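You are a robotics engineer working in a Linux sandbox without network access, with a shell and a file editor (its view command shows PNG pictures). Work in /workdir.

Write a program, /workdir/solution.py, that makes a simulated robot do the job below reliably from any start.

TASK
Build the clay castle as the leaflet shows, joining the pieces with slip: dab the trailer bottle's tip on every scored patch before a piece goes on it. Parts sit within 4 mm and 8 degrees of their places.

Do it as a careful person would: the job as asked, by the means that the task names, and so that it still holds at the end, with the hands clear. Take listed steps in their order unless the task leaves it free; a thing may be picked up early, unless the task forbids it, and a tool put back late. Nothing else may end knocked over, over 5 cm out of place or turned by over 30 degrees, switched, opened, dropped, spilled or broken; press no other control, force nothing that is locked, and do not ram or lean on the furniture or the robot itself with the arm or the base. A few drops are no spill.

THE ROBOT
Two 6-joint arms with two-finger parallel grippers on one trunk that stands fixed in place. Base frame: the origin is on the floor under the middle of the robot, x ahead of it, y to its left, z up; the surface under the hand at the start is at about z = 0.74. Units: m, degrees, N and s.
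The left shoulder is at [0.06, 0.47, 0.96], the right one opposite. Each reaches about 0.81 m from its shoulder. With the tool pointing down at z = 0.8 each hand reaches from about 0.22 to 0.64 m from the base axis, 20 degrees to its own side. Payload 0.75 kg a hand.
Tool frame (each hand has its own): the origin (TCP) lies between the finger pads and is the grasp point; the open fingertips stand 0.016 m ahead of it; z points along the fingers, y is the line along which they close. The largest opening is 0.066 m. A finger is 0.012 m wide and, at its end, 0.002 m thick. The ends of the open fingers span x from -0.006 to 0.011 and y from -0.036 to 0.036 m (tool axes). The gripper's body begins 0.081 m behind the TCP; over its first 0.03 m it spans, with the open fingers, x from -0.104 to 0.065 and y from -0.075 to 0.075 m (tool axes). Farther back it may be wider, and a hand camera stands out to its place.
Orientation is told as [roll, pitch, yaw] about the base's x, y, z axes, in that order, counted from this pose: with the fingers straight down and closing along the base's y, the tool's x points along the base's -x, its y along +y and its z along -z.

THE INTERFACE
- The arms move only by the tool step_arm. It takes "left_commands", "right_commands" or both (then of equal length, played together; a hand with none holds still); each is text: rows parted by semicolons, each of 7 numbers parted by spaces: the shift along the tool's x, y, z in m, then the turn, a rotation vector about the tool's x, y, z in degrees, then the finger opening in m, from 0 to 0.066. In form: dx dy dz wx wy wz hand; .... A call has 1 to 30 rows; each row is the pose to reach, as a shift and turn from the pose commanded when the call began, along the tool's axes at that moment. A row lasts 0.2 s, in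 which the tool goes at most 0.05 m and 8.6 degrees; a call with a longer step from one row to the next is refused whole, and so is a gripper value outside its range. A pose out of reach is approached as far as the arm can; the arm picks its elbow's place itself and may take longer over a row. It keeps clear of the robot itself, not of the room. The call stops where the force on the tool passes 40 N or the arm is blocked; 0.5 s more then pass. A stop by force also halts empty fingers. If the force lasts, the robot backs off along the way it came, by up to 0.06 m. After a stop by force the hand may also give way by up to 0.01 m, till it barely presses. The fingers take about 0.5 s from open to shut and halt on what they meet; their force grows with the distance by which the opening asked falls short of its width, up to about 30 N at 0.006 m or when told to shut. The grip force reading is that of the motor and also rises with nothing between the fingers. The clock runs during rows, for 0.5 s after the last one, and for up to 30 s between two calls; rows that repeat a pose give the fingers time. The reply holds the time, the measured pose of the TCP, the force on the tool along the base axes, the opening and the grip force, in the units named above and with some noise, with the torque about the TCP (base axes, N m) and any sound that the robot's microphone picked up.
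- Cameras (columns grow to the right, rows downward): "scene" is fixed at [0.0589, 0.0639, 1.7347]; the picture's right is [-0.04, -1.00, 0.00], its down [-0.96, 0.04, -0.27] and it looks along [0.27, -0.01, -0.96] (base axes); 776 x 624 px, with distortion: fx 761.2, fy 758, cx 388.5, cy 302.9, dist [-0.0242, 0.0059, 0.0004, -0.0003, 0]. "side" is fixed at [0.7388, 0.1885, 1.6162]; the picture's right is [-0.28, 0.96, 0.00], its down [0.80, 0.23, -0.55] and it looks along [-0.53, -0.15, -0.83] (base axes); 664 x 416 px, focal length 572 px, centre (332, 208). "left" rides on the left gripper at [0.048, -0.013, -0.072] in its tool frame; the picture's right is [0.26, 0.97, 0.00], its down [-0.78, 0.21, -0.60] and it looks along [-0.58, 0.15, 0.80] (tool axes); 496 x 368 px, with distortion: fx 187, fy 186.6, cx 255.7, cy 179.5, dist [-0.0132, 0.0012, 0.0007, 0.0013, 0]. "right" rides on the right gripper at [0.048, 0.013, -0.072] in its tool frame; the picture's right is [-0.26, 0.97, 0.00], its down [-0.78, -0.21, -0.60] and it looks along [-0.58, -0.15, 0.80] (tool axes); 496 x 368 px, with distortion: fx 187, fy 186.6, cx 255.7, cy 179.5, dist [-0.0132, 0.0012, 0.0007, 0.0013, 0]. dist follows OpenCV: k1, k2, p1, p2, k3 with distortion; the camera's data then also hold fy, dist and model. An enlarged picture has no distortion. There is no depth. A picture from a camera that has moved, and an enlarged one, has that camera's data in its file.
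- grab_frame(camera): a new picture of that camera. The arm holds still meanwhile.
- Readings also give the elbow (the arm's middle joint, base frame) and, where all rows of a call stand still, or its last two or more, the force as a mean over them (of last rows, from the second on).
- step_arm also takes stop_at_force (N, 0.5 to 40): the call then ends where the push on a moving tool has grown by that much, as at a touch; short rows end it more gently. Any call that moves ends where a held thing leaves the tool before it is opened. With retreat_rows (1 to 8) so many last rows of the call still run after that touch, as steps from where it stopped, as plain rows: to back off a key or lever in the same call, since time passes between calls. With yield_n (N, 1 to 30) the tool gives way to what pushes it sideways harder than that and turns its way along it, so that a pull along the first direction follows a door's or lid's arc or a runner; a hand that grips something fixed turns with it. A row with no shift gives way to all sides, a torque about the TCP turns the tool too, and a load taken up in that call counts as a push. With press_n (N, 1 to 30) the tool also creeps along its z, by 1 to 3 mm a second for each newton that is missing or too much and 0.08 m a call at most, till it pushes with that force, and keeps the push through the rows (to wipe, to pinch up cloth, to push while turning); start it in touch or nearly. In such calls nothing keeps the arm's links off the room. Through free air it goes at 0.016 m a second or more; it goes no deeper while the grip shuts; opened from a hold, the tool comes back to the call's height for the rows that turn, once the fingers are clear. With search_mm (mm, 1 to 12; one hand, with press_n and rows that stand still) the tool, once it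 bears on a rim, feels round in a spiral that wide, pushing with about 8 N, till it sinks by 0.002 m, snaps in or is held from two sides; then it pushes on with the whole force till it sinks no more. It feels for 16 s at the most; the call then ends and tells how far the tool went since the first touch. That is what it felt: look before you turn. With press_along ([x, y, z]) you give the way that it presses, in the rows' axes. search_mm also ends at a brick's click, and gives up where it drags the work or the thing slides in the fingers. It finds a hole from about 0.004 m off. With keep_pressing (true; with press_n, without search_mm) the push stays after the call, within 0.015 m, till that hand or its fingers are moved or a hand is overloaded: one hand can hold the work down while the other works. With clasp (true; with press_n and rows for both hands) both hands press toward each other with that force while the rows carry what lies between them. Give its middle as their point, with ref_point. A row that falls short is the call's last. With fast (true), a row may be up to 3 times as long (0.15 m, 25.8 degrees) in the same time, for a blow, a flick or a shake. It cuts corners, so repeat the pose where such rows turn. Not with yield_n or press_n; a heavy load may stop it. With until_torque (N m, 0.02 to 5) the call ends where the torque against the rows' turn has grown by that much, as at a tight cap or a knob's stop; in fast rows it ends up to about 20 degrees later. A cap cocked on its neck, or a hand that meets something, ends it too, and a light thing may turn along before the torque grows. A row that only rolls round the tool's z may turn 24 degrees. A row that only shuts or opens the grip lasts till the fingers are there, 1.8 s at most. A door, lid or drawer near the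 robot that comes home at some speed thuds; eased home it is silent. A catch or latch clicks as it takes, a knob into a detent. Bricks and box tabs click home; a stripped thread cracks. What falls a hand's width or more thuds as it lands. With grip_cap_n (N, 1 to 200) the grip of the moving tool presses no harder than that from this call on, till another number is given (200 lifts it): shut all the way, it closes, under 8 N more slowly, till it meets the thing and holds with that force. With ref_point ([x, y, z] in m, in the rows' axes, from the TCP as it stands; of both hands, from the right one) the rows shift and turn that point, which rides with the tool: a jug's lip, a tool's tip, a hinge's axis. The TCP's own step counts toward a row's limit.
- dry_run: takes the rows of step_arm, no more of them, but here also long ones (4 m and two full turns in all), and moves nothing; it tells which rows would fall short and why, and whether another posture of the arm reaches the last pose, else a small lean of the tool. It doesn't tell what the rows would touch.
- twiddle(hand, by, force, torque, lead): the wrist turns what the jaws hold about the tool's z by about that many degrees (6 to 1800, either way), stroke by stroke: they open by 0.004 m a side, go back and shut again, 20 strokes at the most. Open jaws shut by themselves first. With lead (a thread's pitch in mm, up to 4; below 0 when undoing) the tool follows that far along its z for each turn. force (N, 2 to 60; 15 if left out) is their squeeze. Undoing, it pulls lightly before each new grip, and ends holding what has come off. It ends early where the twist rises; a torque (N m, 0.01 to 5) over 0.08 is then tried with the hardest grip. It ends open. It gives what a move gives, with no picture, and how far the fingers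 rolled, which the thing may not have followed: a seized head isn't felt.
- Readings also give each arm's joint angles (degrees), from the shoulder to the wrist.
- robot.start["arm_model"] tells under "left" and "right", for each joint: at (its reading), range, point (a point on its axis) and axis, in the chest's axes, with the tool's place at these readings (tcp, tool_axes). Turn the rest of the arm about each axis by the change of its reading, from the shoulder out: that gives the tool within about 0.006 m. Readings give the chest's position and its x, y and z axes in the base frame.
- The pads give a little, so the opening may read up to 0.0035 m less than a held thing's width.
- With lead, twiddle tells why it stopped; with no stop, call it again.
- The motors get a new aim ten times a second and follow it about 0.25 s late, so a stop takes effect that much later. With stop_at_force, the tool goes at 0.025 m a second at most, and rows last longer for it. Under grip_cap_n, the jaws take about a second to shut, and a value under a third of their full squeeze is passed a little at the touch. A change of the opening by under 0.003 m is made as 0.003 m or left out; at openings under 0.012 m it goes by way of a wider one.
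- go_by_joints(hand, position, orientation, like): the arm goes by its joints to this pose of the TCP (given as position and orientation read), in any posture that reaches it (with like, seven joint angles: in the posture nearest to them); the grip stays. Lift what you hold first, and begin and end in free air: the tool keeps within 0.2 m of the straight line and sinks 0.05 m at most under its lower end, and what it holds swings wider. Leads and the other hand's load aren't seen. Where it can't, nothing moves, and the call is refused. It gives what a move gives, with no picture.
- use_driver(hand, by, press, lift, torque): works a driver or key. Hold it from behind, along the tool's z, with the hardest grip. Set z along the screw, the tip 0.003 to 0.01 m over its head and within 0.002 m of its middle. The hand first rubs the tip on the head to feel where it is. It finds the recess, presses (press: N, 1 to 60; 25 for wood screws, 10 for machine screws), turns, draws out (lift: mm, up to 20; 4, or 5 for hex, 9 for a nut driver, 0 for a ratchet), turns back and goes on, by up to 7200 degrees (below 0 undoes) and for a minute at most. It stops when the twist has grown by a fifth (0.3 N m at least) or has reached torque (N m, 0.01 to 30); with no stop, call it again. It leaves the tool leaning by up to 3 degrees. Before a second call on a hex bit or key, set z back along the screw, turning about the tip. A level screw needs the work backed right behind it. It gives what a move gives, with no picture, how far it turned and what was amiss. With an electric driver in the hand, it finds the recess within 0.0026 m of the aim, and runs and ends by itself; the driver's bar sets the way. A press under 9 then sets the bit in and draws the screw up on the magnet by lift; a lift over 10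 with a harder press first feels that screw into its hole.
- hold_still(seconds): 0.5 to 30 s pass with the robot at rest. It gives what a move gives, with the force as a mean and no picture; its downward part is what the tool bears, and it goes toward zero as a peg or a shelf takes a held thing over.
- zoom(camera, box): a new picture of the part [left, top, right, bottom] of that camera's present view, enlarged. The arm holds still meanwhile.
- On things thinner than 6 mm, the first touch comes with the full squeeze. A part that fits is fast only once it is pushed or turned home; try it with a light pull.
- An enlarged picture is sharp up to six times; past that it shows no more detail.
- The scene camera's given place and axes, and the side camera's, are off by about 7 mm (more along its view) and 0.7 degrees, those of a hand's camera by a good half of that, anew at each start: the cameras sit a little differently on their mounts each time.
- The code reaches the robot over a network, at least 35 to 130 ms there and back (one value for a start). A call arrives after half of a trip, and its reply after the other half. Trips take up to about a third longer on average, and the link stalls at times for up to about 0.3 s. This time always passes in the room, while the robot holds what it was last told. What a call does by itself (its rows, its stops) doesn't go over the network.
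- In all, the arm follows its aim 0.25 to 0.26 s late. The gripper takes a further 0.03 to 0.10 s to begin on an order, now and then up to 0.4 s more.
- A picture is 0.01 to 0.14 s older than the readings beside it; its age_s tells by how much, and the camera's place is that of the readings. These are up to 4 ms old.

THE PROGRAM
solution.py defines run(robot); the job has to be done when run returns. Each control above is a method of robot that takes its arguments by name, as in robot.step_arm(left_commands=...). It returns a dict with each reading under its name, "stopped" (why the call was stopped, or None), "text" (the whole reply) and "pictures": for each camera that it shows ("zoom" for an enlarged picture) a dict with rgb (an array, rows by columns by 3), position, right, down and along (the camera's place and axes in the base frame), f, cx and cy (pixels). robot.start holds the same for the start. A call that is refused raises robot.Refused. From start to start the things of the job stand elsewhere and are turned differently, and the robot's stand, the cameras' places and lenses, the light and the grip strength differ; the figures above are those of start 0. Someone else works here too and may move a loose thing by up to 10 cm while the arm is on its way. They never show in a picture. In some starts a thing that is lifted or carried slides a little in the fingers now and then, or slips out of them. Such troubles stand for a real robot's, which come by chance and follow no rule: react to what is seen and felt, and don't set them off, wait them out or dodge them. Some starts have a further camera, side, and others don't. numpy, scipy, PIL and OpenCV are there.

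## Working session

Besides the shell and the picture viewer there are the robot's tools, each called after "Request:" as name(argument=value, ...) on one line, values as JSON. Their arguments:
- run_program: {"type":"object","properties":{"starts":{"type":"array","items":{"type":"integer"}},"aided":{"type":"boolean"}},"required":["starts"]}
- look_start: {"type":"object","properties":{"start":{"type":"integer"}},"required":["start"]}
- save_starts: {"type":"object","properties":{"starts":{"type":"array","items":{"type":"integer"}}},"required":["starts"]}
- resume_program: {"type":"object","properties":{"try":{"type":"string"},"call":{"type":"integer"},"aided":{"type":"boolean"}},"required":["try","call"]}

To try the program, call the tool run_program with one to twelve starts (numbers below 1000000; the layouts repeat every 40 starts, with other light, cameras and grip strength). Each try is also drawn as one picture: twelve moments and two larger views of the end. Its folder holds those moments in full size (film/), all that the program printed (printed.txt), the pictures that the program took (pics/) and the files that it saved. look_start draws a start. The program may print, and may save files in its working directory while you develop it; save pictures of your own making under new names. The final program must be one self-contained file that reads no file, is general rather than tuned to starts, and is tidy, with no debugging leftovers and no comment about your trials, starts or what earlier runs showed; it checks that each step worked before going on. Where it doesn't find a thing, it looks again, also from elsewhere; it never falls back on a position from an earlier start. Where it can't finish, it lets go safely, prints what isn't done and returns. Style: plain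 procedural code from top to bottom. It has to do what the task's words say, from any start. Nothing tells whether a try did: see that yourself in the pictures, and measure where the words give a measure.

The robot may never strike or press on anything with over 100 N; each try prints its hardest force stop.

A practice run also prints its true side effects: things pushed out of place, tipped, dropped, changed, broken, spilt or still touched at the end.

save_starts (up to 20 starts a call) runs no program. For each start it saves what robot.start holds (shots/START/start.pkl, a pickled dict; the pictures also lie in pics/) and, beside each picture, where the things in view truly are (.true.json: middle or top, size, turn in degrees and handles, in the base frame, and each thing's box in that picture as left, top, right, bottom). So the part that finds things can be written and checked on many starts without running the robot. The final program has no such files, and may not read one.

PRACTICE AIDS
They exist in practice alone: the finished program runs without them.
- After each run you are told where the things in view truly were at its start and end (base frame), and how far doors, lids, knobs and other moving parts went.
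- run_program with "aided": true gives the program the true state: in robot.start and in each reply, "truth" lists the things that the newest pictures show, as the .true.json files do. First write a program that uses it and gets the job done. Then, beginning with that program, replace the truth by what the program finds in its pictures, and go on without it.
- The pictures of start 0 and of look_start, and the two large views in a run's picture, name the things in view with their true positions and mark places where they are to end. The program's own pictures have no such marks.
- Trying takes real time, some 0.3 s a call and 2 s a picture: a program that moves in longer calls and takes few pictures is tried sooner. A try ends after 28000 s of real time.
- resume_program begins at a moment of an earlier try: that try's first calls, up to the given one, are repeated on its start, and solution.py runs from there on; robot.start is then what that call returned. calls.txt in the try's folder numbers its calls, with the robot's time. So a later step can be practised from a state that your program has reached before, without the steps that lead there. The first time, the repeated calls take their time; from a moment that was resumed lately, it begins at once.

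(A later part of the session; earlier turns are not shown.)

```bash
cd /workdir; cat dev/p7_look.py dev/p9_route.py
```

```text
# ---------------------------------------------------------------- looking with a hand camera

def corners_of(*things):
    return np.vstack([apply(t.T, t.shape.corners) for t in things])


def hand_view(arm, points, least=0.5):
    """An enlarged picture of the hand's camera that holds these points, and at least that share of its field."""
    lens, tool = arm.lens, tool_at(arm)
    lens.T = tool @ arm.mount
    pixels = project(lens, points)
    low, high = np.clip([pixels.min(0) - 18, pixels.max(0) + 18], 0, lens.size)
    size = (lens.size * np.clip(((high - low) / lens.size).max(), least, 0.9)).astype(int)
    corner = np.clip((low + high - size) / 2, 0, lens.size - size).astype(int)
    reply = WORLD.robot.zoom(camera=arm.name, box=[int(n) for n in (*corner, *(corner + size))])
    view = view_of(reply["pictures"]["zoom"])
    view.T = lens.T
    view.riders = hand_solids(tool, arm.opening + MM * (arm.held is not None))[:2]
    return view


def find_fingers(arm):
    """Measure how the camera sits against the open fingers."""
    set_fingers(arm, WIDEST)
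    tool = tool_at(arm)
    view = hand_view(arm, apply(tool, np.array([[0, -0.04, 0], [0, 0.04, 0]])), 0.4)
    fingers, view.riders = view.riders, []
    for finger in fingers:
        finger.shape = solid(finger.shape.parts[:1])
    match = fit(view, fingers, [freedom(None, spread(3, 0.35), view.T[:3, 3].copy())], step=3)
    if match > 0.55:
        arm.mount = inverse(tool) @ view.T
    return match > 0.55


def colours_of(view, thing, others):
    """The picture's colours at points of a thing that the others do not hide."""
    points = apply(thing.T, inner_points(thing.shape, 80))
    pixels = project(view, points[~hidden(view.T[:3, 3], points, without(others, thing), 2 * MM)]).astype(int)
    pixels = pixels[((pixels >= 0) & (pixels < view.size)).all(1)]
    return channels(view)[pixels[:, 1], pixels[:, 0]]


def best_fit(view, things, focus, freedoms_for, tries, clay=None, **options):
    """Fit, try by try, till all agrees well. A try is a width of the freedoms and, if any, another pose for the
    first focus to start from. With clay, that focus must have this colour. Gives the best quality and freedoms."""
    movers = [view] + view.riders + things
    start, best = [t.T for t in movers], (-1.0,)
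    for width, rival in tries:
        for thing, T in zip(movers, start):
            thing.T = T
        if rival is not None:
            focus[0].T = rival
        freedoms = freedoms_for(width)
        overall = fit(view, things, freedoms, **options)
        quality = min([overall + 0.15] + [min(t.match * min(t.seen / 25, 1), t.firm + 0.3) for t in focus])
        quality -= 0.02 * width
        if clay is not None:
            tints = clay_tint(colours_of(view, focus[0], view.riders), clay)
            quality *= min(tints.sum() / (0.7 * len(tints) + 1), 1)
        if quality > best[0]:
            best = (quality, freedoms, [t.T for t in movers], [(t.seen, t.match, t.firm) for t in things])
        if quality > (0.68 if rival is None else 0.85):
            break
    for thing, T in zip(movers, best[2]):
        thing.T = T
    for thing, marks in zip(things, best[3]):
        thing.seen, thing.match, thing.firm = marks
    return best[:2]


def fit_held(arm, view):
    """Measure how the held thing sits in the fingers; it may have slid or swung about the pads.
    Where other things cover much of it, the last measure counts for more than this picture."""
    held, tool = arm.held, tool_at(arm)
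    held.T, pads = tool @ arm.grip, apply(tool, PADS)
    free, shown = (len(edge_points(view, held, 3, [held], view.riders + screens)[0]) for screens in ([], present()))
    if shown < min(0.6 * free, 50):
        view.riders.append(held)
        return
    covered = shown < 0.85 * free
    held.T = tool @ (arm.grip if covered else arm.first_grip)

    def freedoms_for(width):
        return [freedom([held], spread([1.5 * width, 0.5, 1.5 * width], [1.2, 2.5 * width, 1.2], tool[:3, :3]), pads)]

    tries = [(width, None) for width in ((0.3, 1, 2.5) if covered else (1, 2.5, 5, 5))]
    quality, _ = best_fit(view, [held], [held], freedoms_for, tries, screens=present(), step=3)
    if quality < 0.35:
        raise Trouble(f"the {held.kind} is not seen in the fingers")
    arm.grip = inverse(tool) @ held.T
    distance, angle = miss_of(arm.grip, arm.first_grip)
    if distance > 4 * MM or angle > 4 * DEG:
        arm.first_grip = arm.grip
    view.riders.append(held)


def loose_spread(thing, width):
    """How far a thing may be from where it was last seen."""
    if thing.flat:
        turn = min(2.5, 0.07 / thing.shape.radius) * (thing.shape.turns > 0)
        return seat_spread(thing, 1.8 * width, turn * width)
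    return spread(3.0 * width, [6 * width, 6 * width, 6 * width * (thing.shape.turns > 0)], thing.T[:3, :3])


def camera_doubt(arm):
    """Let the local part of the arm's error fade with the way gone; gives how the errors move the tool."""
    kept = np.exp(-np.linalg.norm(arm.q - arm.last_look) / (25 * DEG)) if arm.last_look is not None else 1.0
    scale = np.r_[np.ones(18), np.full(6, kept)]
    arm.error, arm.last_look = arm.error * scale, arm.q
    arm.doubt = arm.doubt * np.outer(scale, scale) + np.diag(ERROR_SPREAD ** 2 * (1.001 - scale ** 2))
    tool = tool_at(arm)
    return np.array([twist_between(tool, tool_at(arm, error=arm.error + 1e-5 * e)) / 1e-5 for e in np.eye(24)]).T


def look(arm, focus, points, least=0.5, rivals=(), widest=2.5):
    """Take a picture of these points and fit all that it shows. This corrects the arm's error, the grip, and
    the poses of the things in focus. Out of focus, the castle's floor is the steadiest mark."""
    J = camera_doubt(arm)
    tool = tool_at(arm)
    view = hand_view(arm, points, least)
    if arm.held is not None:
        fit_held(arm, view)
    camera, S = view.T, J @ arm.doubt @ J.T
    things = view.things = [t for t in present() + [WORLD.board]
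                            if among(t, focus) or len(edge_points(view, t, 8, plain=True)[0]) > 5]
    before = [t.T for t in things]
    if not focus and sum(len(edge_points(view, t, 4, things, view.riders)[0]) for t in things) < 100:
        return view

    def freedoms_for(width):
        return [freedom(None, np.linalg.cholesky(S), tool[:3, 3])] + [
            freedom([t], loose_spread(t, width if among(t, focus) else 0.35 if t is WORLD.floor else 0.8))
            for t in things]

    tries = [(1.5, T) for T in rivals] + [(w, None) for w in ((1, 1, widest, widest) if arm.looks > 1 else [1] * 8)]
    doubtful = focus and not focus[0].sure
    quality, freedoms = best_fit(view, things, focus, freedoms_for, tries, arm.clay if doubtful else None,
                                 screens=[PLATFORM, WORLD.leaflet])
    if quality < (0.5 if doubtful else 0.42):
        for thing, T in zip(things, before):
            thing.T = T
        arm.looks = min(arm.looks, 2)
        raise Trouble(f"the {focus[0].kind if focus else 'table'} is not where the {arm.name} hand expected it")
    if arm.clay is None and among(WORLD.floor, things) and WORLD.floor.seen * WORLD.floor.match > 40:
        colours = colours_of(view, WORLD.floor, things + view.riders)
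        arm.clay = np.median(colours, 0) if len(colours) > 8 else None
    for thing, T in zip(things, before):
        fitted, kept = thing.T, among(thing, focus)
        if len(thing.variants) > 1 and thing.match > 0.6 and (kept or thing.flat and not thing.known):
            weigh(view, thing, things + view.riders)
        if not kept and thing is not WORLD.floor:
            thing.T = T @ inverse(fitted) @ thing.T
        thing.missed = thing.seen > 60 and thing.match < 0.2
    tell_long_walls_apart()
    gain = arm.doubt @ J.T @ np.linalg.inv(S)
    for _ in range(3):
        arm.error = arm.error + gain @ twist_between(tool_at(arm), view.T @ inverse(camera) @ tool)
    arm.doubt = arm.doubt - gain @ (S - freedoms[0].covariance) @ gain.T
    arm.looks += 1
    return view


def unseen_from(arm, tool, points, things):
    """How many of these points the camera would not show from this pose of the tool."""
    arm.lens.T = tool @ arm.mount
    eye, pixels = arm.lens.T[:3, 3], project(arm.lens, points)
    unseen = hidden(eye, points, with_load(arm, tool), 6 * MM) | hidden(eye, points + 2 * MM * UP, things)
    return (unseen | ((pixels < 25) | (pixels > arm.lens.size - 25)).any(1)).sum()


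def go_view(arm, point, distance, wanted, marks=np.zeros((0, 3))):
    """Bring the camera that far from a point, as nearly in the wanted direction from it as is comfortable,
    and with the marks in view."""
    leans = [np.eye(3)] + [rot_about(np.array([np.cos(a), np.sin(a), 0]) * tilt * DEG)
                           for tilt in (15, 30, 45) for a in np.arange(8) * np.pi / 4]
    turns = np.array([lean @ rot_z(yaw * DEG) @ TOOL_DOWN for lean in leans for yaw in range(0, 360, 20)])
    sight = arm.mount[:3, :3] @ rot_x((20 if len(marks) else 12) * DEG) @ UP
    tools = np.tile(np.eye(4), (len(turns), 1, 1))
    tools[:, :3, :3], tools[:, :3, 3] = turns, point - turns @ (arm.mount[:3, 3] + distance * sight)
    cost = discomfort(arm, tools) + 5 * (1 + turns @ sight @ wanted / np.linalg.norm(wanted))
    cost += 0.3 * np.nan_to_num(np.abs(joints_for(arm, tools) - arm.q).max(1))
    things = present() + WORLD.fixtures

    def hindrance(i):
        eye = apply(tools[i], arm.mount[:3, 3])
        if gap(with_load(arm, tools[i]), things) < (22 if arm.looks else 29) * MM or hidden(
                eye, np.array([point + 0.04 * (eye - point) / distance]), without(things, TABLE)).any():
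            return np.inf
        return 0.7 * unseen_from(arm, tools[i], marks, things)

    best, total = cheapest(cost, hindrance)
    if total == np.inf:
        raise Trouble(f"the {arm.name} hand finds no place to look from")
    goal = joints_for(arm, tools[best])
    drive(arm, way_to(arm, goal) + [(goal, 3), (goal, 1)])


def use_arm(arm):
    """Clear the other arm away; on first use, learn this one's errors from a few looks at the board."""
    park(without(WORLD.arms, arm)[0])
    for attempt in range(7):
        if arm.looks >= 3 and arm.fingers_found:
            return
        point = apply(WORLD.board.T, [arm.side * (0.1, 0.0, 0.17)[attempt % 3], 0, 0.03])
        wanted = np.array([(-0.5, 0.0, 1), (-0.1, -0.8 * arm.side, 1), (-0.3, 0.4 * arm.side, 1)][attempt % 3])
        arm.asked = WIDEST
        go_view(arm, point, 0.25 if arm.looks else 0.3, wanted)
        arm.fingers_found = arm.fingers_found or find_fingers(arm)
        try:
            look(arm, [], point[None], 0.8)
        except Trouble:
            continue
    raise Trouble(f"the {arm.name} hand does not recognise the table")


# ---------------------------------------------------------------- grasps, and routes by way of the board

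# For each kind: the axis along which the fingers close, x and z of the spot that they pinch, how far their
# tips go past it (all in mm), and a cost.
PINCHES = {
    "window wall": [(1, 0, 44, 7, 0), (2, 0, 0, 7, 1)],
    "gate wall": [(1, 0, 46, 7, 0), (2, 22, 0, 7, 1)],
    "short wall": [(1, 0, 49.5, 7, 0), (1, 0, 10, 7, 1), (0, 0, 42, 7, 0.2), (0, 0, 28, 7, 0.4), (0, 0, 13, 7, 1)]
    + [(1, x, z, 5, 1.5) for x in (-9, 9) for z in (49.5, 28, 7)],
    "roof": [(1, 0, 4.5, 7, 0)],
    "turret": [(1, 0, 14, 7, 0), (2, 0, 0, 7, 0.2), (1, 0, 14, -2, 0.5), (2, 0, 0, -2, 0.7)],
    "spire": [(1, 0, 5, 7, 0)],
    "tower": [(1, 0, 52, 7, 0), (1, 0, 36, 7, 0.3), (1, 0, 18, 7, 1.5), (1, 0, 62, 5, 2.5), (1, 0, 67, 4, 4)],
    "cone": [(1, 0, 5, 7, 0)],
    "bottle": [(1, 0, 112, 7, 0), (1, 0, 96, 7, 0.2), (1, 0, 82, 7, 0.5)],
}
PADS = np.array([2.65, 0, 11]) * MM
SELF_RIGHTING = ("cone", "spire")  # Let go on the edge of their foot, these settle upright.
CARRY_COST = 3.0
LETTING_GO = 3 * MM  # The fingers need to open this much less to let go than to come down around a thing.


def grasps_of(kind):
    """Tool poses in the thing's frame, with the fingertips inside its outline; their widths and costs."""
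    shape, found = SHAPES[kind], []
    low, high = shape.parts[0].corners.min(0), shape.parts[0].corners.max(0)
    for (axis, x, z, past, cost), sign, angle in itertools.product(PINCHES[kind], (1, -1), range(0, 360, 10)):
        closing = sign * np.eye(3)[axis]
        along = rot_about(closing * angle * DEG) @ np.eye(3)[(axis + 1) % 3]
        across = np.cross(closing, along)
        spot = np.where(closing, (low + high) / 2, np.array([x, 0, z]) * MM)
        room = np.where(along > 0, high - spot, spot - low) - 1.6 * MM - 5 * MM * np.abs(across)
        advance = min([past * MM] + [r / abs(a) for r, a in zip(room, along) if abs(a) > 0.1])
        T = pose(np.c_[across, closing, along], spot + (advance - 16 * MM) * along - PADS[0] * across)
        if (sign > 0 or axis == 2) and advance > -2.5 * MM and gap([body("palm", T)], [body(kind, np.eye(4))]) > 0:
            found.append((T, (high - low)[axis], cost + max(across[2], 0) + (7 * MM - advance) / (15 * MM)))
    return Record(**dict(zip(("T", "width", "cost"), map(np.array, zip(*found)))))


def way_out(tool):
    """The most upward direction that keeps the open fingers on both sides of a thing."""
    way = UP - tool[2, 1] * tool[:3, 1]
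    return way / np.linalg.norm(way)


def corridor(tool, opening, others, rise):
    return min(gap(hand_solids(shifted(tool, h * way_out(tool)), opening), others, 14 * MM)
               for h in np.linspace(0, rise, int(rise / 0.02) + 2))


def crowding(tool, width, others, rise, slack=0.0):
    """A cost that grows as the open hand, on its way down, comes near other things or the ground."""
    opening = min(width + 12 * MM, WIDEST)
    near = corridor(tool, opening, others, rise)
    low = gap(hand_solids(tool, opening), [TABLE, WORLD.board], 1 * MM)
    if near < -2 * MM - slack or low < -2.5 * MM - slack:
        return np.inf
    return 3 * (1 - near / (14 * MM)) ** 2 + 4 * max(1.5 - near / MM, 0) + (1 - low / MM) / 2


def roomy_opening(tool, width, others):
    """The opening that leaves most room on both sides of each finger."""
    def room(opening):
        low = gap(hand_solids(tool, opening), [TABLE, WORLD.board], 1 * MM)
        return min(corridor(tool, opening, others, 0.02), (opening - width) / 2) + 2 * low

    return max((min(width + extra * MM, WIDEST) for extra in (7, 10, 13, 18, 24)), key=room)


def hand_costs(arm, tools, rise, slack=0.0):
    """The discomfort of many tool poses and of those above them; infinite where the palm would meet the board."""
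    cost = np.full(tools.shape[:-2], np.inf)
    chosen = (tools[..., 2, 2] < slack - 0.45) & (np.abs(tools[..., 2, 1]) < 0.65 + slack)
    some = tools[chosen]
    clear = (some[:, 2, :3] @ SHAPES["palm"].corners.T).min(1) + some[:, 2, 3] - BOARD_Z
    low = discomfort(arm, some, slack) + 6 * some[:, 2, 1] ** 2
    low += np.where(clear < -3 * MM - 0.1 * slack, np.inf, np.maximum(1 - clear / (15 * MM), 0))
    some[:, 2, 3] += np.broadcast_to(rise, cost.shape)[chosen] + 12 * MM
    cost[chosen] = np.maximum(low, discomfort(arm, some, slack))
    return cost


def cheapest(cost, extra):
    """The index of the least cost and that cost; the part extra(index) is worked out only for the likely ones."""
    checked = np.zeros(len(cost), bool)
    while cost.min(initial=np.inf) < np.inf and not checked[cost.argmin()]:
        i = cost.argmin()
        cost[i], checked[i] = cost[i] + extra(i), True
    return (cost.argmin(), cost.min()) if len(cost) else (0, np.inf)


def free_places(piece, others, lying):
    """Poses in which a piece could rest on free parts of the board, with a cost for each."""
    board, shape, cell, corner = WORLD.board, piece.shape, 2 * MM, np.array([-0.4, -0.2])
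    taken = np.zeros((200, 400), np.uint8)
    for thing in others:
        for part in thing.shape.parts:
            outline = ((apply(inverse(board.T) @ thing.T, part.corners)[:, :2] - corner) / cell).astype(np.int32)
            cv2.fillConvexPoly(taken, cv2.convexHull(outline), 1)
            cv2.polylines(taken, [cv2.convexHull(outline)], True, 1, 1 + 12 * among(thing, [WORLD.floor, WORLD.stand]))
    room = cv2.distanceTransform(1 - taken, cv2.DIST_L2, 5) * cell
    spots = np.array(list(itertools.product(np.arange(-0.3, 0.301, 0.01), np.arange(-0.1, 0.101, 0.01))))
    zones = np.floor(spots[:, 0] / 0.0751) * 2 + (spots[:, 1] > 0)
    poses, costs = [], []
    faces = lying_faces(piece.kind) + [rot_x(40 * DEG)] * (piece.kind in SELF_RIGHTING)
    for R in [np.eye(3)] + (faces if lying else []):
        upright = R[2, 2] > 0.9
        for yaw in np.arange(0, 360 / (shape.turns or 360), 15) if upright else np.arange(0, 360, 30):
            turn = rot_z(yaw * DEG) @ R
            dots = (shape.parts[0].dots - shape.middle) @ turn.T
            foot = spots[:, None] + dots[:, :2]
            column, row = ((foot - corner) / cell).astype(int).transpose(2, 0, 1)
            inland = (board.shape.corners.max(0)[:2] - np.abs(foot)).min((1, 2))
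            spare = np.minimum(room[row, column].min(1), 4 * (inland - 4 * MM))
            for zone in np.unique(zones):
                i = np.argmax(np.where(zones == zone, spare, -1))
                if spare[i] > 12 * MM:
                    middle = np.r_[spots[i], BOARD_Z - TABLE_Z - ((shape.corners - shape.middle) @ turn[2]).min()]
                    poses.append(board.T @ pose(turn, middle - turn @ shape.middle))
                    costs.append(2 * max(1 - spare[i] / 0.05, 0) + 0.7 * (not upright))
    return np.array(poses).reshape(-1, 4, 4), np.array(costs)


def cheapest_chain(least):
    """least[state, arm, grasp] is the cost of holding so in state 0 (start), 1 (goal) or on the board.
    Gives the total and the carries as (from, to, arm, grasp)."""
    to_go, from_place = [least[1]], []
    for _ in range(3 if len(least) > 2 else 0):
        from_place.append((least[2:] + to_go[-1]).min((1, 2)) + CARRY_COST)
        to_go.append((least[2:] + from_place[-1][:, None, None]).min(0))
    totals = [(least[0] + cost).min() for cost in to_go]
    state, carries = 0, []
    for remaining in range(int(np.argmin(totals)), -1, -1):
        arm, grasp = np.unravel_index(np.argmin(least[state] + to_go[remaining]), least.shape[1:])
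        target = 2 + np.argmin(least[2:, arm, grasp] + from_place[remaining - 1]) if remaining else 1
        carries.append((state, target, arm, grasp))
        state = target
    return min(totals), carries


def askew(tools, angle):
    """Tool poses turned about the upright line through their pads: the closing fingers then turn the thing."""
    turned = pose(rot_z(angle)) @ tools
    turned[..., :3, 3] = tools[..., :3, 3] + (tools[..., :3, :3] - turned[..., :3, :3]) @ PADS
    return turned


def chain_through(piece, goals, goal_costs, places, place_costs, rise, others):
    """The first carry of the cheapest chain from where the piece is, by way of these places, to one of the goals."""
    grasps, likes = grasps_of(piece.kind), likes_of(piece.shape)
    skews = np.array([0] if piece.flat and not piece.shape.turns else [0, -14, 14, -27, 27]) * DEG
    poses = np.concatenate([[piece.T] * len(skews), goals, places])
    tools = (poses[:, None] @ likes)[:, :, None] @ grasps.T
    tools[:len(skews)] = [askew(tools[0], skew) for skew in skews]
    states = np.r_[[0] * len(skews), [1] * len(goals), 2 + np.arange(len(places))]
    extras = np.r_[np.abs(skews) / (6 * DEG), goal_costs, np.asarray(place_costs) / 2]
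    spans = np.r_[0.032 * np.abs(np.sin(skews)), [-LETTING_GO] * len(goals), np.zeros(len(places))]
    tools = tools.reshape(-1, len(grasps.T), 4, 4)
    states, extras, spans = (np.repeat(a, len(likes)) for a in (states.astype(int), extras, spans))
    rises, first = np.where(states == 1, rise, 0.04), np.searchsorted(states, np.arange(states[-1] + 2))
    cost = np.stack([hand_costs(arm, tools, rises[:, None]) + grasps.cost / 2 + extras[:, None]
                     for arm in WORLD.arms], 1)
    least, checked = np.minimum.reduceat(cost, first[:-1]), set()

    def best_in(state, arm, grasp):
        return first[state] + cost[first[state]:first[state + 1], arm, grasp].argmin()

    for _ in range(1500):
        total, carries = cheapest_chain(least)
        if total == np.inf:
            break
        holds = {(best_in(state, arm, grasp), grasp) for *ends, arm, grasp in carries for state in ends} - checked
        if not holds:
            _, end, arm, grasp = carries[0]
            start = best_in(0, arm, grasp)
            return Record(arm=WORLD.arms[arm], grasp=inverse(piece.T) @ tools[start, grasp], width=grasps.width[grasp],
                          span=grasps.width[grasp] + spans[start], cost=total, last=end == 1,
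                          place=poses[best_in(end, arm, grasp) // len(likes)])
        for i, grasp in holds:
            cost[i, :, grasp] += crowding(tools[i, grasp], grasps.width[grasp] + spans[i], others, rises[i])
            least[states[i], :, grasp] = cost[first[states[i]]:first[states[i] + 1], :, grasp].min(0)
        checked |= holds
    return None


def route(piece, goals, goal_costs, rise, near):
    """The first carry of the cheapest way to one of the goals, past the near things: straight there, or by new
    grasps on the board. None if there is no way."""
    others = near + [WORLD.leaflet, PLATFORM]
    carry = chain_through(piece, goals, goal_costs, np.zeros((0, 4, 4)), [], rise, others)
    if piece is not WORLD.bottle and (carry is None or carry.cost > CARRY_COST + 1.5):
        places, costs = free_places(piece, near, tilt_of(piece.T) > 40 * DEG)
        carry = chain_through(piece, goals, goal_costs, places, costs, rise, others) or carry
    return carry


def best_place(arm, poses, rise, extras=0.0):
    """The index of the pose that the held thing can best be set down in; less strict than the planning was."""
    others = present() + [WORLD.leaflet, PLATFORM]
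    tools = poses @ inverse(arm.grip)
    cost = hand_costs(arm, tools, rise, 2.5 * DEG) + extras
    cost += 0.15 * np.nan_to_num(np.abs(joints_for(arm, tools) - arm.q).max(1))
    best, total = cheapest(cost, lambda i: crowding(tools[i], arm.width - LETTING_GO, others, rise, 1.5 * MM))
    if total == np.inf:
        raise Trouble(f"the {arm.held.kind} cannot be set down there as it is held")
    return best
```

```bash
cd /workdir; cat dev/p4_arm.py dev/p6_travel.py; cat dev/z_debug.py
```

```text
# ---------------------------------------------------------------- the arms

TOOL_DOWN = np.diag([-1.0, 1.0, -1.0])
UPPER_ARM = np.array([0.0596, 0, 0.3])
FOREARM, WRIST_TO_TOOL, WIDEST = 0.3, 0.1997, 0.066
LOWEST = np.array([-120, -70, 31, -150, 18, -166]) * DEG
HIGHEST = np.array([120, 69, 160, 150, 116, 166]) * DEG
PLAY = np.array([0.25, 0.72, 0.36, 0.1, 0.1, 0.22]) * DEG
SAG = np.array([0.0, 1.15, 0.0, 0.0, 0.5, 0.0]) * DEG
ERROR_SPREAD = np.r_[np.array([1.2, 1.2, 1.2, 2.2, 2.2, 2.2]) * DEG, [1.5 * MM] * 3, [0.35 * DEG] * 3,
                     12 * MM, 12 * MM, 2 * MM, 0.15 * DEG, 0.15 * DEG, 0.8 * DEG, [0.9 * MM] * 3, [0.2 * DEG] * 3]


def shoulder_of(arm):
    return np.array([0.06, -0.47 * arm.side, 0.96])


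def nearest_arm(point):
    return min(WORLD.arms, key=lambda arm: np.linalg.norm(shoulder_of(arm) - point))


def links(arm, q):
    """The elbow, the wrist and the tool's pose at these joint readings."""
    upper = rot_z(arm.side * q[0]) @ rot_y(q[1])
    lower = upper @ rot_y(q[2])
    R = lower @ rot_z(arm.side * q[3]) @ rot_y(q[4]) @ rot_z(arm.side * q[5])
    elbow = shoulder_of(arm) + upper @ UPPER_ARM
    wrist = elbow + FOREARM * lower[:, 2]
    return elbow, wrist, pose(R, wrist + WRIST_TO_TOOL * R[:, 2])


def joints_of(arm, T):
    """The joint readings for read tool poses (any leading axes); NaN where a pose is out of reach."""
    x, y, z = np.moveaxis(T[..., :3, 3] - WRIST_TO_TOOL * T[..., :3, 2] - shoulder_of(arm), -1, 0)
    waist, out, upper = np.arctan2(y, x), np.hypot(x, y), np.linalg.norm(UPPER_ARM)
    cosine = (out * out + z * z - upper ** 2 - FOREARM ** 2) / (2 * upper * FOREARM)
    bend = np.arccos(np.where(np.abs(cosine) <= 1, cosine, np.nan))
    crank = np.arctan2(UPPER_ARM[0], UPPER_ARM[2])
    lean = np.arctan2(out, z) - np.arctan2(FOREARM * np.sin(bend), upper + FOREARM * np.cos(bend)) - crank
    pitch = (lean + bend + crank)[..., None]
    radial = np.cos(waist)[..., None] * T[..., 0, :3] + np.sin(waist)[..., None] * T[..., 1, :3]
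    across = np.cos(waist)[..., None] * T[..., 1, :3] - np.sin(waist)[..., None] * T[..., 0, :3]
    under = np.cos(pitch) * radial - np.sin(pitch) * T[..., 2, :3]
    along = np.sin(pitch) * radial + np.cos(pitch) * T[..., 2, :3]
    return np.stack([arm.side * waist, lean, bend + crank, arm.side * np.arctan2(across[..., 2], under[..., 2]),
                     np.arccos(np.clip(along[..., 2], -1, 1)),
                     arm.side * np.arctan2(along[..., 1], -along[..., 0])], -1)


def small_move(twist):
    return pose(rot_about(twist[3:]), twist[:3])


def base_error(error):
    return twisted(np.eye(4), error[12:18], np.array([0.4, 0, BOARD_Z]))


def tool_at(arm, q=None, error=None):
    """Where the fingers truly are at these readings. The error holds offsets of the joints, of the tool,
    of the base against the scene picture, and a rest that is true only near the last look."""
    q = arm.q if q is None else q
    error = arm.error if error is None else error
    return base_error(error) @ links(arm, q + error[:6])[2] @ small_move(error[6:12] + error[18:])


def joints_for(arm, T):
    """The readings at which the fingers truly have these poses."""
    error = arm.error
    return joints_of(arm, inverse(base_error(error)) @ T @ inverse(small_move(error[6:12] + error[18:]))) - error[:6]


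def joint_room(q):
    """How far the nearest joint is from the end of its useful range (below 0: out of reach)."""
    return np.nan_to_num(np.minimum(q - LOWEST, HIGHEST - q).min(-1), nan=-1.0)


def read_pose(reply, arm):
    R = Rotation.from_euler("xyz", reply[arm.name + "_orientation"], degrees=True).as_matrix()
    return pose(R @ TOOL_DOWN, reply[arm.name + "_position"])


def take_readings(reply):
    WORLD.time = reply["t"]
    for arm in WORLD.arms:
        arm.q = joints_of(arm, read_pose(reply, arm))
        if np.isnan(arm.q).any():
            arm.q = np.delete(np.array(reply[arm.name + "_joint angles"], float), 2) * DEG
        arm.opening = reply[arm.name + "_opening"]


def new_arm(name, start):
    arm = Record(name=name, side=1.0 if name == "right" else -1.0, asked=WIDEST, held=None, grip=None, width=0.0,
                 error=np.zeros(24), doubt=np.diag(ERROR_SPREAD ** 2), last_look=None, looks=0, fingers_found=False,
                 clay=None, adrift=False,
                 way=np.zeros(6), lag=np.zeros(6), last_settled=np.zeros(6), parked=False)
    tool = read_pose(start, arm)
    arm.command = pose(TOOL_DOWN if np.trace(TOOL_DOWN @ tool[:3, :3]) > 2.99 else tool[:3, :3],
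                       tool[:3, 3] + 0.005 * UP)
    arm.lens = view_of(start["pictures"][name])
    arm.mount = inverse(tool) @ arm.lens.T
    return arm


def send(arm, poses, **options):
    """Command these read poses, in rows short enough for the arm."""
    rows = []
    for T in poses:
        last = rows[-1] if rows else arm.command
        twist = twist_between(last, T)
        count = int(max(np.linalg.norm(twist[:3]) / 0.048, np.linalg.norm(twist[3:]) / (8.3 * DEG))) + 1
        rows += [twisted(last, twist * k / count, last[:3, 3]) for k in range(1, count + 1)]
    for first in range(0, len(rows), 30):
        steps = [inverse(arm.command) @ T for T in rows[first:first + 30]]
        text = ";".join(" ".join(f"{n:.6f}" for n in (*S[:3, 3], *rot_vector(S[:3, :3]) / DEG, arm.asked))
                        for S in steps)
        reply = WORLD.robot.step_arm(**{arm.name + "_commands": text}, **options)
        take_readings(reply)
        arm.command = arm.command @ steps[-1]
        arm.command[:3, :3] = Rotation.from_matrix(arm.command[:3, :3]).as_matrix()
        dropped = arm.held is not None and ("left the tool" in reply["text"] or arm.opening < 3 * MM)
        if dropped:
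            arm.held.lost, arm.held = True, None
        if dropped or reply["stopped"] or "out of reach" in reply["text"]:
            if reply["stopped"]:
                arm.command = read_pose(reply, arm)
            else:
                arm.command = links(arm, arm.q - expected_lag(arm, arm.q, arm.way))[2]
            arm.way, arm.adrift = np.zeros(6), True
            raise Trouble(f"the {arm.name} hand lost its hold" if dropped else
                          f"the {arm.name} arm stopped: {reply['stopped'] or 'out of reach'}")


def expected_lag(arm, q, way):
    """How far weight and friction leave the joints from their aims after they have moved that way."""
    load = np.linalg.norm((links(arm, q)[1] - shoulder_of(arm))[:2]) / 0.47
    return arm.lag + SAG * [1, 1.6 * load - 0.6, 1, 1, 1, 1] - way * PLAY * [1, load, 1, 1, 1, 1]


def drive(arm, legs):
    """Go through joint readings, each in at least so many rows, aiming past them by the expected lag."""
    if not min(joint_room(goal) for goal, _ in legs) > -5 * DEG:
        raise Trouble(f"the {arm.name} arm cannot reach there")
    last, poses = arm.q, []
    for goal, rows in legs:
        twist = twist_between(links(arm, last)[2], links(arm, goal)[2])
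        rows = max(rows, int(max(np.linalg.norm(twist[:3]) / 0.04, np.linalg.norm(twist[3:]) / (7.5 * DEG),
                                 np.abs(goal - last).max() / (7.5 * DEG))) + 1)
        arm.way = np.where(np.abs(goal - last) > 0.05 * DEG, np.sign(goal - last), arm.way)
        poses += [links(arm, q - expected_lag(arm, q, arm.way))[2] for q in np.linspace(last, goal, rows + 1)[1:]]
        last = goal
    arm.parked = False
    send(arm, poses)


def raised(arm, q, shift):
    """Readings for the tool, or the foot of what it holds, shifted upward and leaning slightly, so that on the way
    back to q the three big joints all turn forward: only then does their friction repeat."""
    foot = np.eye(4) if arm.held is None else arm.grip
    now = links(arm, q)[2] @ foot
    J = np.array([twist_between(now, links(arm, q + 1e-5 * e)[2] @ foot) / 1e-5 for e in np.eye(6)]).T
    leads = -np.array([0.4, 0.95]) * DEG * np.linalg.norm(shift) / (12 * MM)
    return q + np.linalg.lstsq(np.vstack([J[:3], np.eye(6)[[0, 2]], 0.01 * J[3:]]), np.r_[shift, leads, 0, 0, 0],
                               rcond=None)[0]


def settle(arm, goal, before=(), way=UP, touch=False):
    """Come down slowly on these readings. Gives the height by which the tool stayed above them."""
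    if not joint_room(goal) > -5 * DEG:
        raise Trouble(f"the {arm.name} arm cannot reach there")
    legs = list(before)
    run = (goal - (legs[-1][0] if legs else arm.q))[:3] / DEG
    if (run < [0.15, 0.35, 0.4]).any() or run.max() > 4:
        legs.append((raised(arm, goal, 12 * MM * way), int(np.clip(np.abs(run).max() / 1.2, 3, 7))))
    drive(arm, legs + [(goal, 5)])
    short = tool_at(arm)[2, 3] - tool_at(arm, goal)[2, 3]
    if not touch and arm.adrift:
        arm.command, arm.adrift = links(arm, arm.q - expected_lag(arm, arm.q, arm.way))[2], False
    elif not touch and short < 8 * MM:
        arm.lag = arm.lag + (arm.q - goal) * (0.55 if np.abs(goal - arm.last_settled).max() < 6 * DEG else 0.9)
        arm.last_settled = goal
    return short


def set_fingers(arm, opening):
    arm.asked = float(np.clip(opening, 0, WIDEST))
    send(arm, [arm.command])


# ---------------------------------------------------------------- free ways

def present():
    """The things whose place is known and which no hand holds."""
    return [t for t in WORLD.things if not t.lost and all(t is not arm.held for arm in WORLD.arms)]


def hand_solids(tool, opening):
    fingers = [body(f"finger {side}", tool @ pose(None, (0, side * opening / 2, 0))) for side in (1, -1)]
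    return fingers + [body("palm", tool)]


def with_load(arm, tool):
    """The hand's solids at this pose, with what it holds."""
    if arm.held is None:
        return hand_solids(tool, arm.asked)
    return hand_solids(tool, arm.width) + [body(arm.held.kind, tool @ arm.grip)]


def gap(movers, things, far=0.03):
    """About the least distance between two groups of solids (below 0 if they overlap), or far if it is more."""
    middles = np.array([middle_of(t) for t in things]).reshape(-1, 3)
    radii = np.array([t.shape.radius for t in things])
    for mover in movers:
        for i in np.flatnonzero(np.linalg.norm(middles - middle_of(mover), axis=1) - radii < mover.shape.radius + far):
            T = inverse(things[i].T) @ mover.T
            own, other = mover.shape, things[i].shape
            apart = np.linalg.norm(apply(T, own.middles)[:, None] - other.middles, axis=2)
            for j, k in np.argwhere(apart - own.radii[:, None] - other.radii < far):
                a, b = own.parts[j], other.parts[k]
                if (apply(T, a.corners) @ b.planes[:, :3].T + b.planes[:, 3]).min(0).max() < far:
                    depths = [apply(move, one.dots) @ two.planes[:, :3].T + two.planes[:, 3]
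                              for one, two, move in ((a, b, T), (b, a, inverse(T)))]
                    far = min(far, max(min(d.max(1).min() for d in depths), *(d.min(0).max() for d in depths)))
    return far


def discomfort(arm, tools, slack=0.0):
    """For true poses of the tool: a cost that grows with its tilt and near the joints' ends; infinite out of reach."""
    room = joint_room(joints_for(arm, tools))
    tilt = np.arccos(np.clip(-tools[..., 2, 2], -1, 1))
    cost = (tilt / (45 * DEG)) ** 2 + 2 * np.clip(1 - room / (18 * DEG), 0, 1) ** 2
    return np.where((room > -slack) & (tilt < 63 * DEG + slack), cost, np.inf)


def lifted(arm, q, height):
    """Readings for the tool so much higher, drawn in toward the shoulder where the arm would be too short."""
    _, wrist, tool = links(arm, q)
    out = wrist + height * UP - shoulder_of(arm)
    allowed = np.sqrt(max(np.linalg.norm(wrist - shoulder_of(arm)), 0.585) ** 2 - out[2] ** 2)
    inward = out * [1, 1, 0] * max(1 - allowed / np.linalg.norm(out[:2]), 0)
    higher = joints_of(arm, shifted(tool, height * UP - inward))
    if not np.abs(higher - q).max() < 70 * DEG:
        higher = q - np.eye(6)[1] * height / 0.5
    return np.clip(higher, np.minimum(LOWEST, q), np.maximum(HIGHEST, q))


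def steps_between(arm, a, b):
    twist = twist_between(links(arm, a)[2], links(arm, b)[2])
    return np.linspace(a, b, int(np.linalg.norm(twist[:3]) / 0.02 + np.abs(b - a).max() / (14 * DEG)) + 2)[1:]


def way_to(arm, goal):
    """Legs that lead to the goal readings, as high over the things as is needed."""
    things = present() + WORLD.fixtures
    ends = [tool_at(arm, q) for q in (arm.q, goal)]
    end_gaps = [gap(with_load(arm, T), things) for T in ends]
    far = np.linalg.norm(twist_between(*ends) * [1, 1, 0, 0.1, 0.1, 0.1]) > 0.05
    lowest = BOARD_Z + (0.10 if arm.held is None else 0.055) * far
    best = (-1.0, None)
    for extra in (0, 0.025, 0.05, 0.08, 0.12, 0.16, 0.2, 0.25):
        level = max(lowest, min(T[2, 3] for T in ends)) + extra
        vias = [lifted(arm, q, level - T[2, 3]) for q, T in zip((arm.q, goal), ends) if level > T[2, 3] + 4 * MM]
        spare = 1.0
        for q in np.vstack([steps_between(arm, a, b) for a, b in zip([arm.q] + vias, vias + [goal])]):
            tool = tool_at(arm, q)
            needed = min([22 * MM] + [g - 3 * MM + 0.4 * np.linalg.norm(twist_between(T, tool) * [1, 1, 0, .1, .1, .1])
                                      for g, T in zip(end_gaps, ends)])
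            spare = min(spare, gap(with_load(arm, tool), things, needed + 1 * MM) - needed)
            if spare < best[0]:
                break
        best = max(best, (spare, vias), key=lambda b: b[0])
        if spare >= 0:
            break
    if best[0] < -14 * MM:
        raise Trouble(f"the {arm.name} hand has no free way")
    return [(q, 1) for q in best[1]]


def approach(arm, tool):
    """Travel to a pose in free air and come to rest on it from above."""
    goal = joints_for(arm, tool)
    if not joint_room(goal) > -4 * DEG:
        raise Trouble(f"the {arm.name} arm cannot reach there")
    settle(arm, goal, way_to(arm, raised(arm, goal, 12 * MM * UP)))


def back_off(arm, shift):
    """Move the tool straight by this shift."""
    goal = joints_for(arm, shifted(tool_at(arm), shift))
    if not (joint_room(goal) > -4 * DEG and np.abs(goal - arm.q).max() < 45 * DEG):
        goal = lifted(arm, arm.q, np.linalg.norm(shift))
    drive(arm, [(arm.q + 0.3 * (goal - arm.q), 2), (goal, 2)])


def park(arm):
    if not arm.parked:
        goal = joints_of(arm, pose(TOOL_DOWN, (0.3, -0.6 * arm.side, 1.0)))
        drive(arm, way_to(arm, goal) + [(goal, 1)])
        arm.parked = True


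# ================================================================ DEV ONLY
import faulthandler
faulthandler.enable(open("fault.txt", "w"))
import pickle, time, io, traceback, builtins
LOG = open('log.txt', 'w')
np.set_printoptions(precision=1, suppress=True, linewidth=200)
D = Record(n=0, truth={}, depth=0, pics=0, fits=[], calls=0)
DN = {'castle floor': 'floor', 'gate wall': 'gate wall', 'window wall': 'window wall', 'short wall': 'short wall',
      'round tower': 'tower', 'cone roof': 'cone', 'battlement roof': 'roof', 'square turret': 'turret',
      'pyramid spire': 'spire', 'slip trailer bottle': 'bottle', 'trailer stand': 'stand', 'clay pieces board': 'board'}


def say(*a):
    print(f"[{WORLD.time:5.0f} c{D.calls} p{D.pics}]", *a, flush=True, file=LOG)


def print(*a, **k):
    builtins.print(*a, **k)
    if "file" not in k:
        builtins.print("!!!!", *a, file=LOG)


class DRobot:
    def __init__(s, r):
        s.r, s.start, s.Refused = r, r.start, r.Refused

    def __getattr__(s, name):
        def call(**k):
            reply = getattr(s.r, name)(**k)
            D.calls += 1
            D.pics += len(reply.get("pictures") or {})
            if reply.get("truth"):
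                D.truth = reply["truth"]
            D.reply = reply
            return reply
        return call


class DPickler(pickle.Pickler):
    def persistent_id(s, o):
        if isinstance(o, DRobot):
            return ("robot", 0)
        if isinstance(o, Record):
            for k, v in SHAPES.items():
                if o is v and (k != "floor" or v.height < 0.02):
                    return ("shape", k)
            if o is PLATFORM or o is TABLE:
                return ("fixed", o.kind)
        if isinstance(o, np.ndarray) and o.dtype == np.uint8 and o.ndim == 3:
            return ("rgb", 0)


def dumps(*extra):
    f = io.BytesIO()
    DPickler(f).dump((vars(WORLD), extra))
    return f.getvalue()


def overlay(view, things, name):
    im = view.rgb[..., ::-1].copy()
    for t in things + view.riders:
        col = (0, 255, 0) if among(t, view.riders) else (255, 0, 0) if getattr(t, "match", 1) > 0.5 else (0, 0, 255)
        for u in edge_points(view, t, 5, things, without(view.riders, t))[1]:
            cv2.circle(im, tuple(int(n) for n in np.round(u * 4)), 3, col, -1, cv2.LINE_AA, 2)
    cv2.imwrite(name, im, [cv2.IMWRITE_JPEG_QUALITY, 80])


def tw(A, B):
    t = twist_between(A, B)
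    return f"{t[:3] / MM}{t[3:] / DEG}".replace("  ", " ")


def truth_vs(thing, ref):
    """error of my relative position thing-ref against the truth (mm)"""
    def centre(t):
        c = corners_of(t) if t.kind != "floor" else apply(t.T, [[0, -.0065, .005]])
        return (c.min(0) + c.max(0)) / 2
    got = []
    for t in (thing, ref):
        c = [np.array(x["centre"]) for x in D.truth if DN.get(x["name"]) == t.kind]
        if not c:
            return ""
        got.append(min(c, key=lambda p: np.linalg.norm(p - centre(t))) - centre(t))
    return f"true-mine {(got[0] - got[1]) / MM}"


_best_fit, _hand_view, _look = best_fit, hand_view, look


def best_fit(*a, **k):
    r = _best_fit(*a, **k)
    D.fits.append(r[0])
    return r


def hand_view(*a, **k):
    D.view = _hand_view(*a, **k)
    return D.view


def look(arm, focus, points, least=0.5, rivals=(), widest=2.5):
    D.n += 1
    D.fits, t0 = [], time.process_time()
    state = dumps(arm, focus, points, least, rivals, widest)
    tool, grip, before = tool_at(arm), arm.grip, [t.T for t in focus]
    D.view = None
    try:
        return _look(arm, focus, points, least, rivals, widest)
    finally:
        if D.view is not None:
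            s = f"L{D.n} {arm.name[0]} q{'/'.join('%.2f' % q for q in D.fits)} {time.process_time() - t0:.1f}s tool{tw(tool, tool_at(arm))}"
            for t, T in zip(focus, before):
                s += f" {t.kind}({getattr(t, 'seen', 0)},{getattr(t, 'match', 0):.2f},{getattr(t, 'firm', 0):.2f}){tw(T, t.T)}"
            if len(focus) == 2:
                s += " " + truth_vs(*focus)
            if arm.held is not None:
                arm.held.T = tool_at(arm) @ arm.grip
                s += f" held({getattr(arm.held, 'seen', 0)}){tw(grip, arm.grip)} {truth_vs(arm.held, WORLD.floor)}"
            say(s, *[f"MISSED {t.kind}({t.seen},{t.match:.2f})" for t in getattr(D.view, "things", []) if t.missed])
            p = D.reply["pictures"]["zoom"]
            pickle.dump((state, {k: v for k, v in p.items() if k != "rgb"}, cv2.imencode(".png", p["rgb"])[1], D.truth),
                        open(f"L{D.n:03d}.pkl", "wb"))
            overlay(D.view, getattr(D.view, "things", []), f"L{D.n:03d}.jpg")


def traced(name, describe, result=lambda r: ""):
    inner = globals()[name]

    def outer(*a, **k):
        if describe:
            say(name, describe(*a, **k))
        t0 = time.process_time()
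        r = inner(*a, **k)
        if result(r) or time.process_time() - t0 > 3 and not describe:
            say(" ", name, "->", result(r), f"{time.process_time() - t0:.1f}s")
        return r
    globals()[name] = outer


def tilt_deg(tool):
    return round(float(np.arccos(np.clip(-tool[2, 2], -1, 1)) / DEG))


traced("pick", lambda p, c: f"{p.kind} {c.arm.name} tilt {tilt_deg(p.T @ c.grasp)} at {p.T[:3, 3] / MM} cost {c.cost:.1f}")
traced("join", lambda a, s: s.kind)
traced("put_down", lambda a, anchor, *r, **k: f"{a.held.kind} on {anchor.kind}")
traced("dab_patch", lambda a, spots: f"{spots[0] / MM} grip {tilt_deg(a.grip @ pose(TOOL_DOWN) @ pose(TOOL_DOWN))} in view {tip_in_view(a, a.grip)}")
traced("touch_down", None, lambda r: f"{r / MM:.1f}")
traced("find_fingers", None, lambda r: str(r))
traced("route", None)
traced("bottle_carry", None)
traced("clear_away", lambda *a: "")
traced("is_bare", None, lambda r: "BARE" * int(r))
traced("review", lambda s: s.kind)
traced("recover", lambda: "")
_settle, _set_fingers, _locate, _build_round, _release = settle, set_fingers, locate, build_round, release


def settle(arm, goal, before=(), way=UP, touch=False):
    r = _settle(arm, goal, before, way, touch)
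    say(f"    settle{' touch' * touch} miss", tw(tool_at(arm, goal), tool_at(arm)), "F", D.reply[arm.name + "_ft_force"])
    return r


def set_fingers(arm, opening):
    _set_fingers(arm, opening)
    say(f"    fingers {opening / MM:.1f} -> {arm.opening / MM:.1f}")


def locate(plan, check):
    D.n += 1
    t0 = time.process_time()
    pickle.dump((dumps(check), (plan.T, plan.f, *plan.centre), cv2.imencode(".png", plan.rgb)[1]),
                open(f"P{D.n:03d}.pkl", "wb"))
    _locate(plan, check)
    say(f"P{D.n} {time.process_time() - t0:.1f}s lost {[t.kind for t in WORLD.things if t.lost]} tipped",
        [(t.kind, round(float(tilt_of(t.T) / DEG))) for t in present() if not t.flat or tilt_of(t.T) > 0.1], "unknown",
        [t.kind for t in WORLD.pieces if not t.known])
    overlay(plan, present() + [WORLD.board, WORLD.leaflet], f"P{D.n:03d}.jpg")


def build_round(steps):
    say("ROUND", [s.kind for s in steps])
    open(f"W{D.calls:04d}.pkl", "wb").write(dumps())
    _build_round(steps)
    if PULL and all(s.joined for s in steps):
        for s in steps:
            pull_test(s)


def release(arm, place):
    D.last_release = (arm, arm.grip, arm.width)
    _release(arm, place)


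_confirm = confirm


def confirm(arm, step, piece, allowed):
    step.held_as = D.last_release
    return _confirm(arm, step, piece, allowed)


_measure_castle = measure_castle


def seat_errors():
    f = [t for t in D.truth if t["name"] == "castle floor"]
    out = ""
    for st in joined_steps() if f else ():
        mine = apply(st.seat, SHAPES[st.kind].middle) / MM
        c = [(np.array(t["centre"]) - f[0]["centre"]) @ rot_z(f[0]["yaw"] * DEG) * 1000 + [0, -6.5, 0] for t in D.truth if DN.get(t["name"]) == st.kind]
        if c:
            out += " %s %.1f %.1f" % (st.kind[:3], *min((p - mine for p in c), key=lambda e: np.linalg.norm(e[:2]))[:2])
    return out


def measure_castle(arm, side):
    say("measure_castle", side)
    _measure_castle(arm, side)
    say("   seats true-mine", seat_errors())


def pull_test(step):
    arm, grip, width = step.held_as
    wait_till(step.joined + 35)
    use_arm(arm)
    floor = WORLD.floor
    arm.asked = min(width + 11 * MM, WIDEST)
    for _ in range(2):
        approach(arm, shifted(floor.T @ step.seat @ inverse(grip), 0.04 * UP))
        look(arm, [floor], corners_of(floor))
    tool = floor.T @ step.seat @ inverse(grip)
    for _ in range(2):
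        settle(arm, joints_for(arm, shifted(tool, 1 * MM * UP)))
    set_fingers(arm, 0)
    q0, cmd, z0 = arm.q, arm.command, tool_at(arm)[2, 3]
    def state():
        tr = WORLD.robot.grab_frame(camera=arm.name)["truth"]
        f = [t for t in tr if t["name"] == "castle floor"]
        p = [t for t in tr if DN.get(t["name"]) == step.kind]
        p = min(p, key=lambda t: np.linalg.norm(np.array(t["centre"]) - (floor.T @ step.seat)[:3, 3])) if p else None
        return (f[0]["centre"][2] if f else np.nan), (p["centre"][2] if p else np.nan)
    a = state()
    drive(arm, [(joints_for(arm, shifted(tool_at(arm), 16 * MM * UP)), 6)])
    b = state()
    print("PULL", step.kind, "tool %.0f floor %.0f piece %.0f" % ((tool_at(arm)[2, 3] - z0) / MM, (b[0] - a[0]) / MM, (b[1] - a[1]) / MM))
    drive(arm, [(q0, 6)])
    set_fingers(arm, min(width + 11 * MM, WIDEST))
    back_off(arm, 0.05 * UP)


def loud(name):
    inner = globals()[name]

    def outer(*a, **k):
        try:
            return inner(*a, **k)
        except ValueError:
            traceback.print_exc(file=LOG)
            raise
    globals()[name] = outer


loud("work"), loud("recover"), loud("free_hand")
_run = run


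def run(robot):
    robot = DRobot(robot)
    try:
        _run(robot)
        open("Wend.pkl", "wb").write(dumps())
        pickle.dump(robot.grab_frame(camera="scene").get("truth"), open("end.pkl", "wb"))
    except Stop:
        pass
    except Exception:
        traceback.print_exc(file=LOG)
        print(traceback.format_exc()[-300:])
    say("END")


class Stop(Exception):
    pass


_recover = recover


def recover():
    D.depth += 1
    if D.depth > MAX_RECOVER:
        raise Stop
    _recover()


MAX_RECOVER = 7
PULL = False
```

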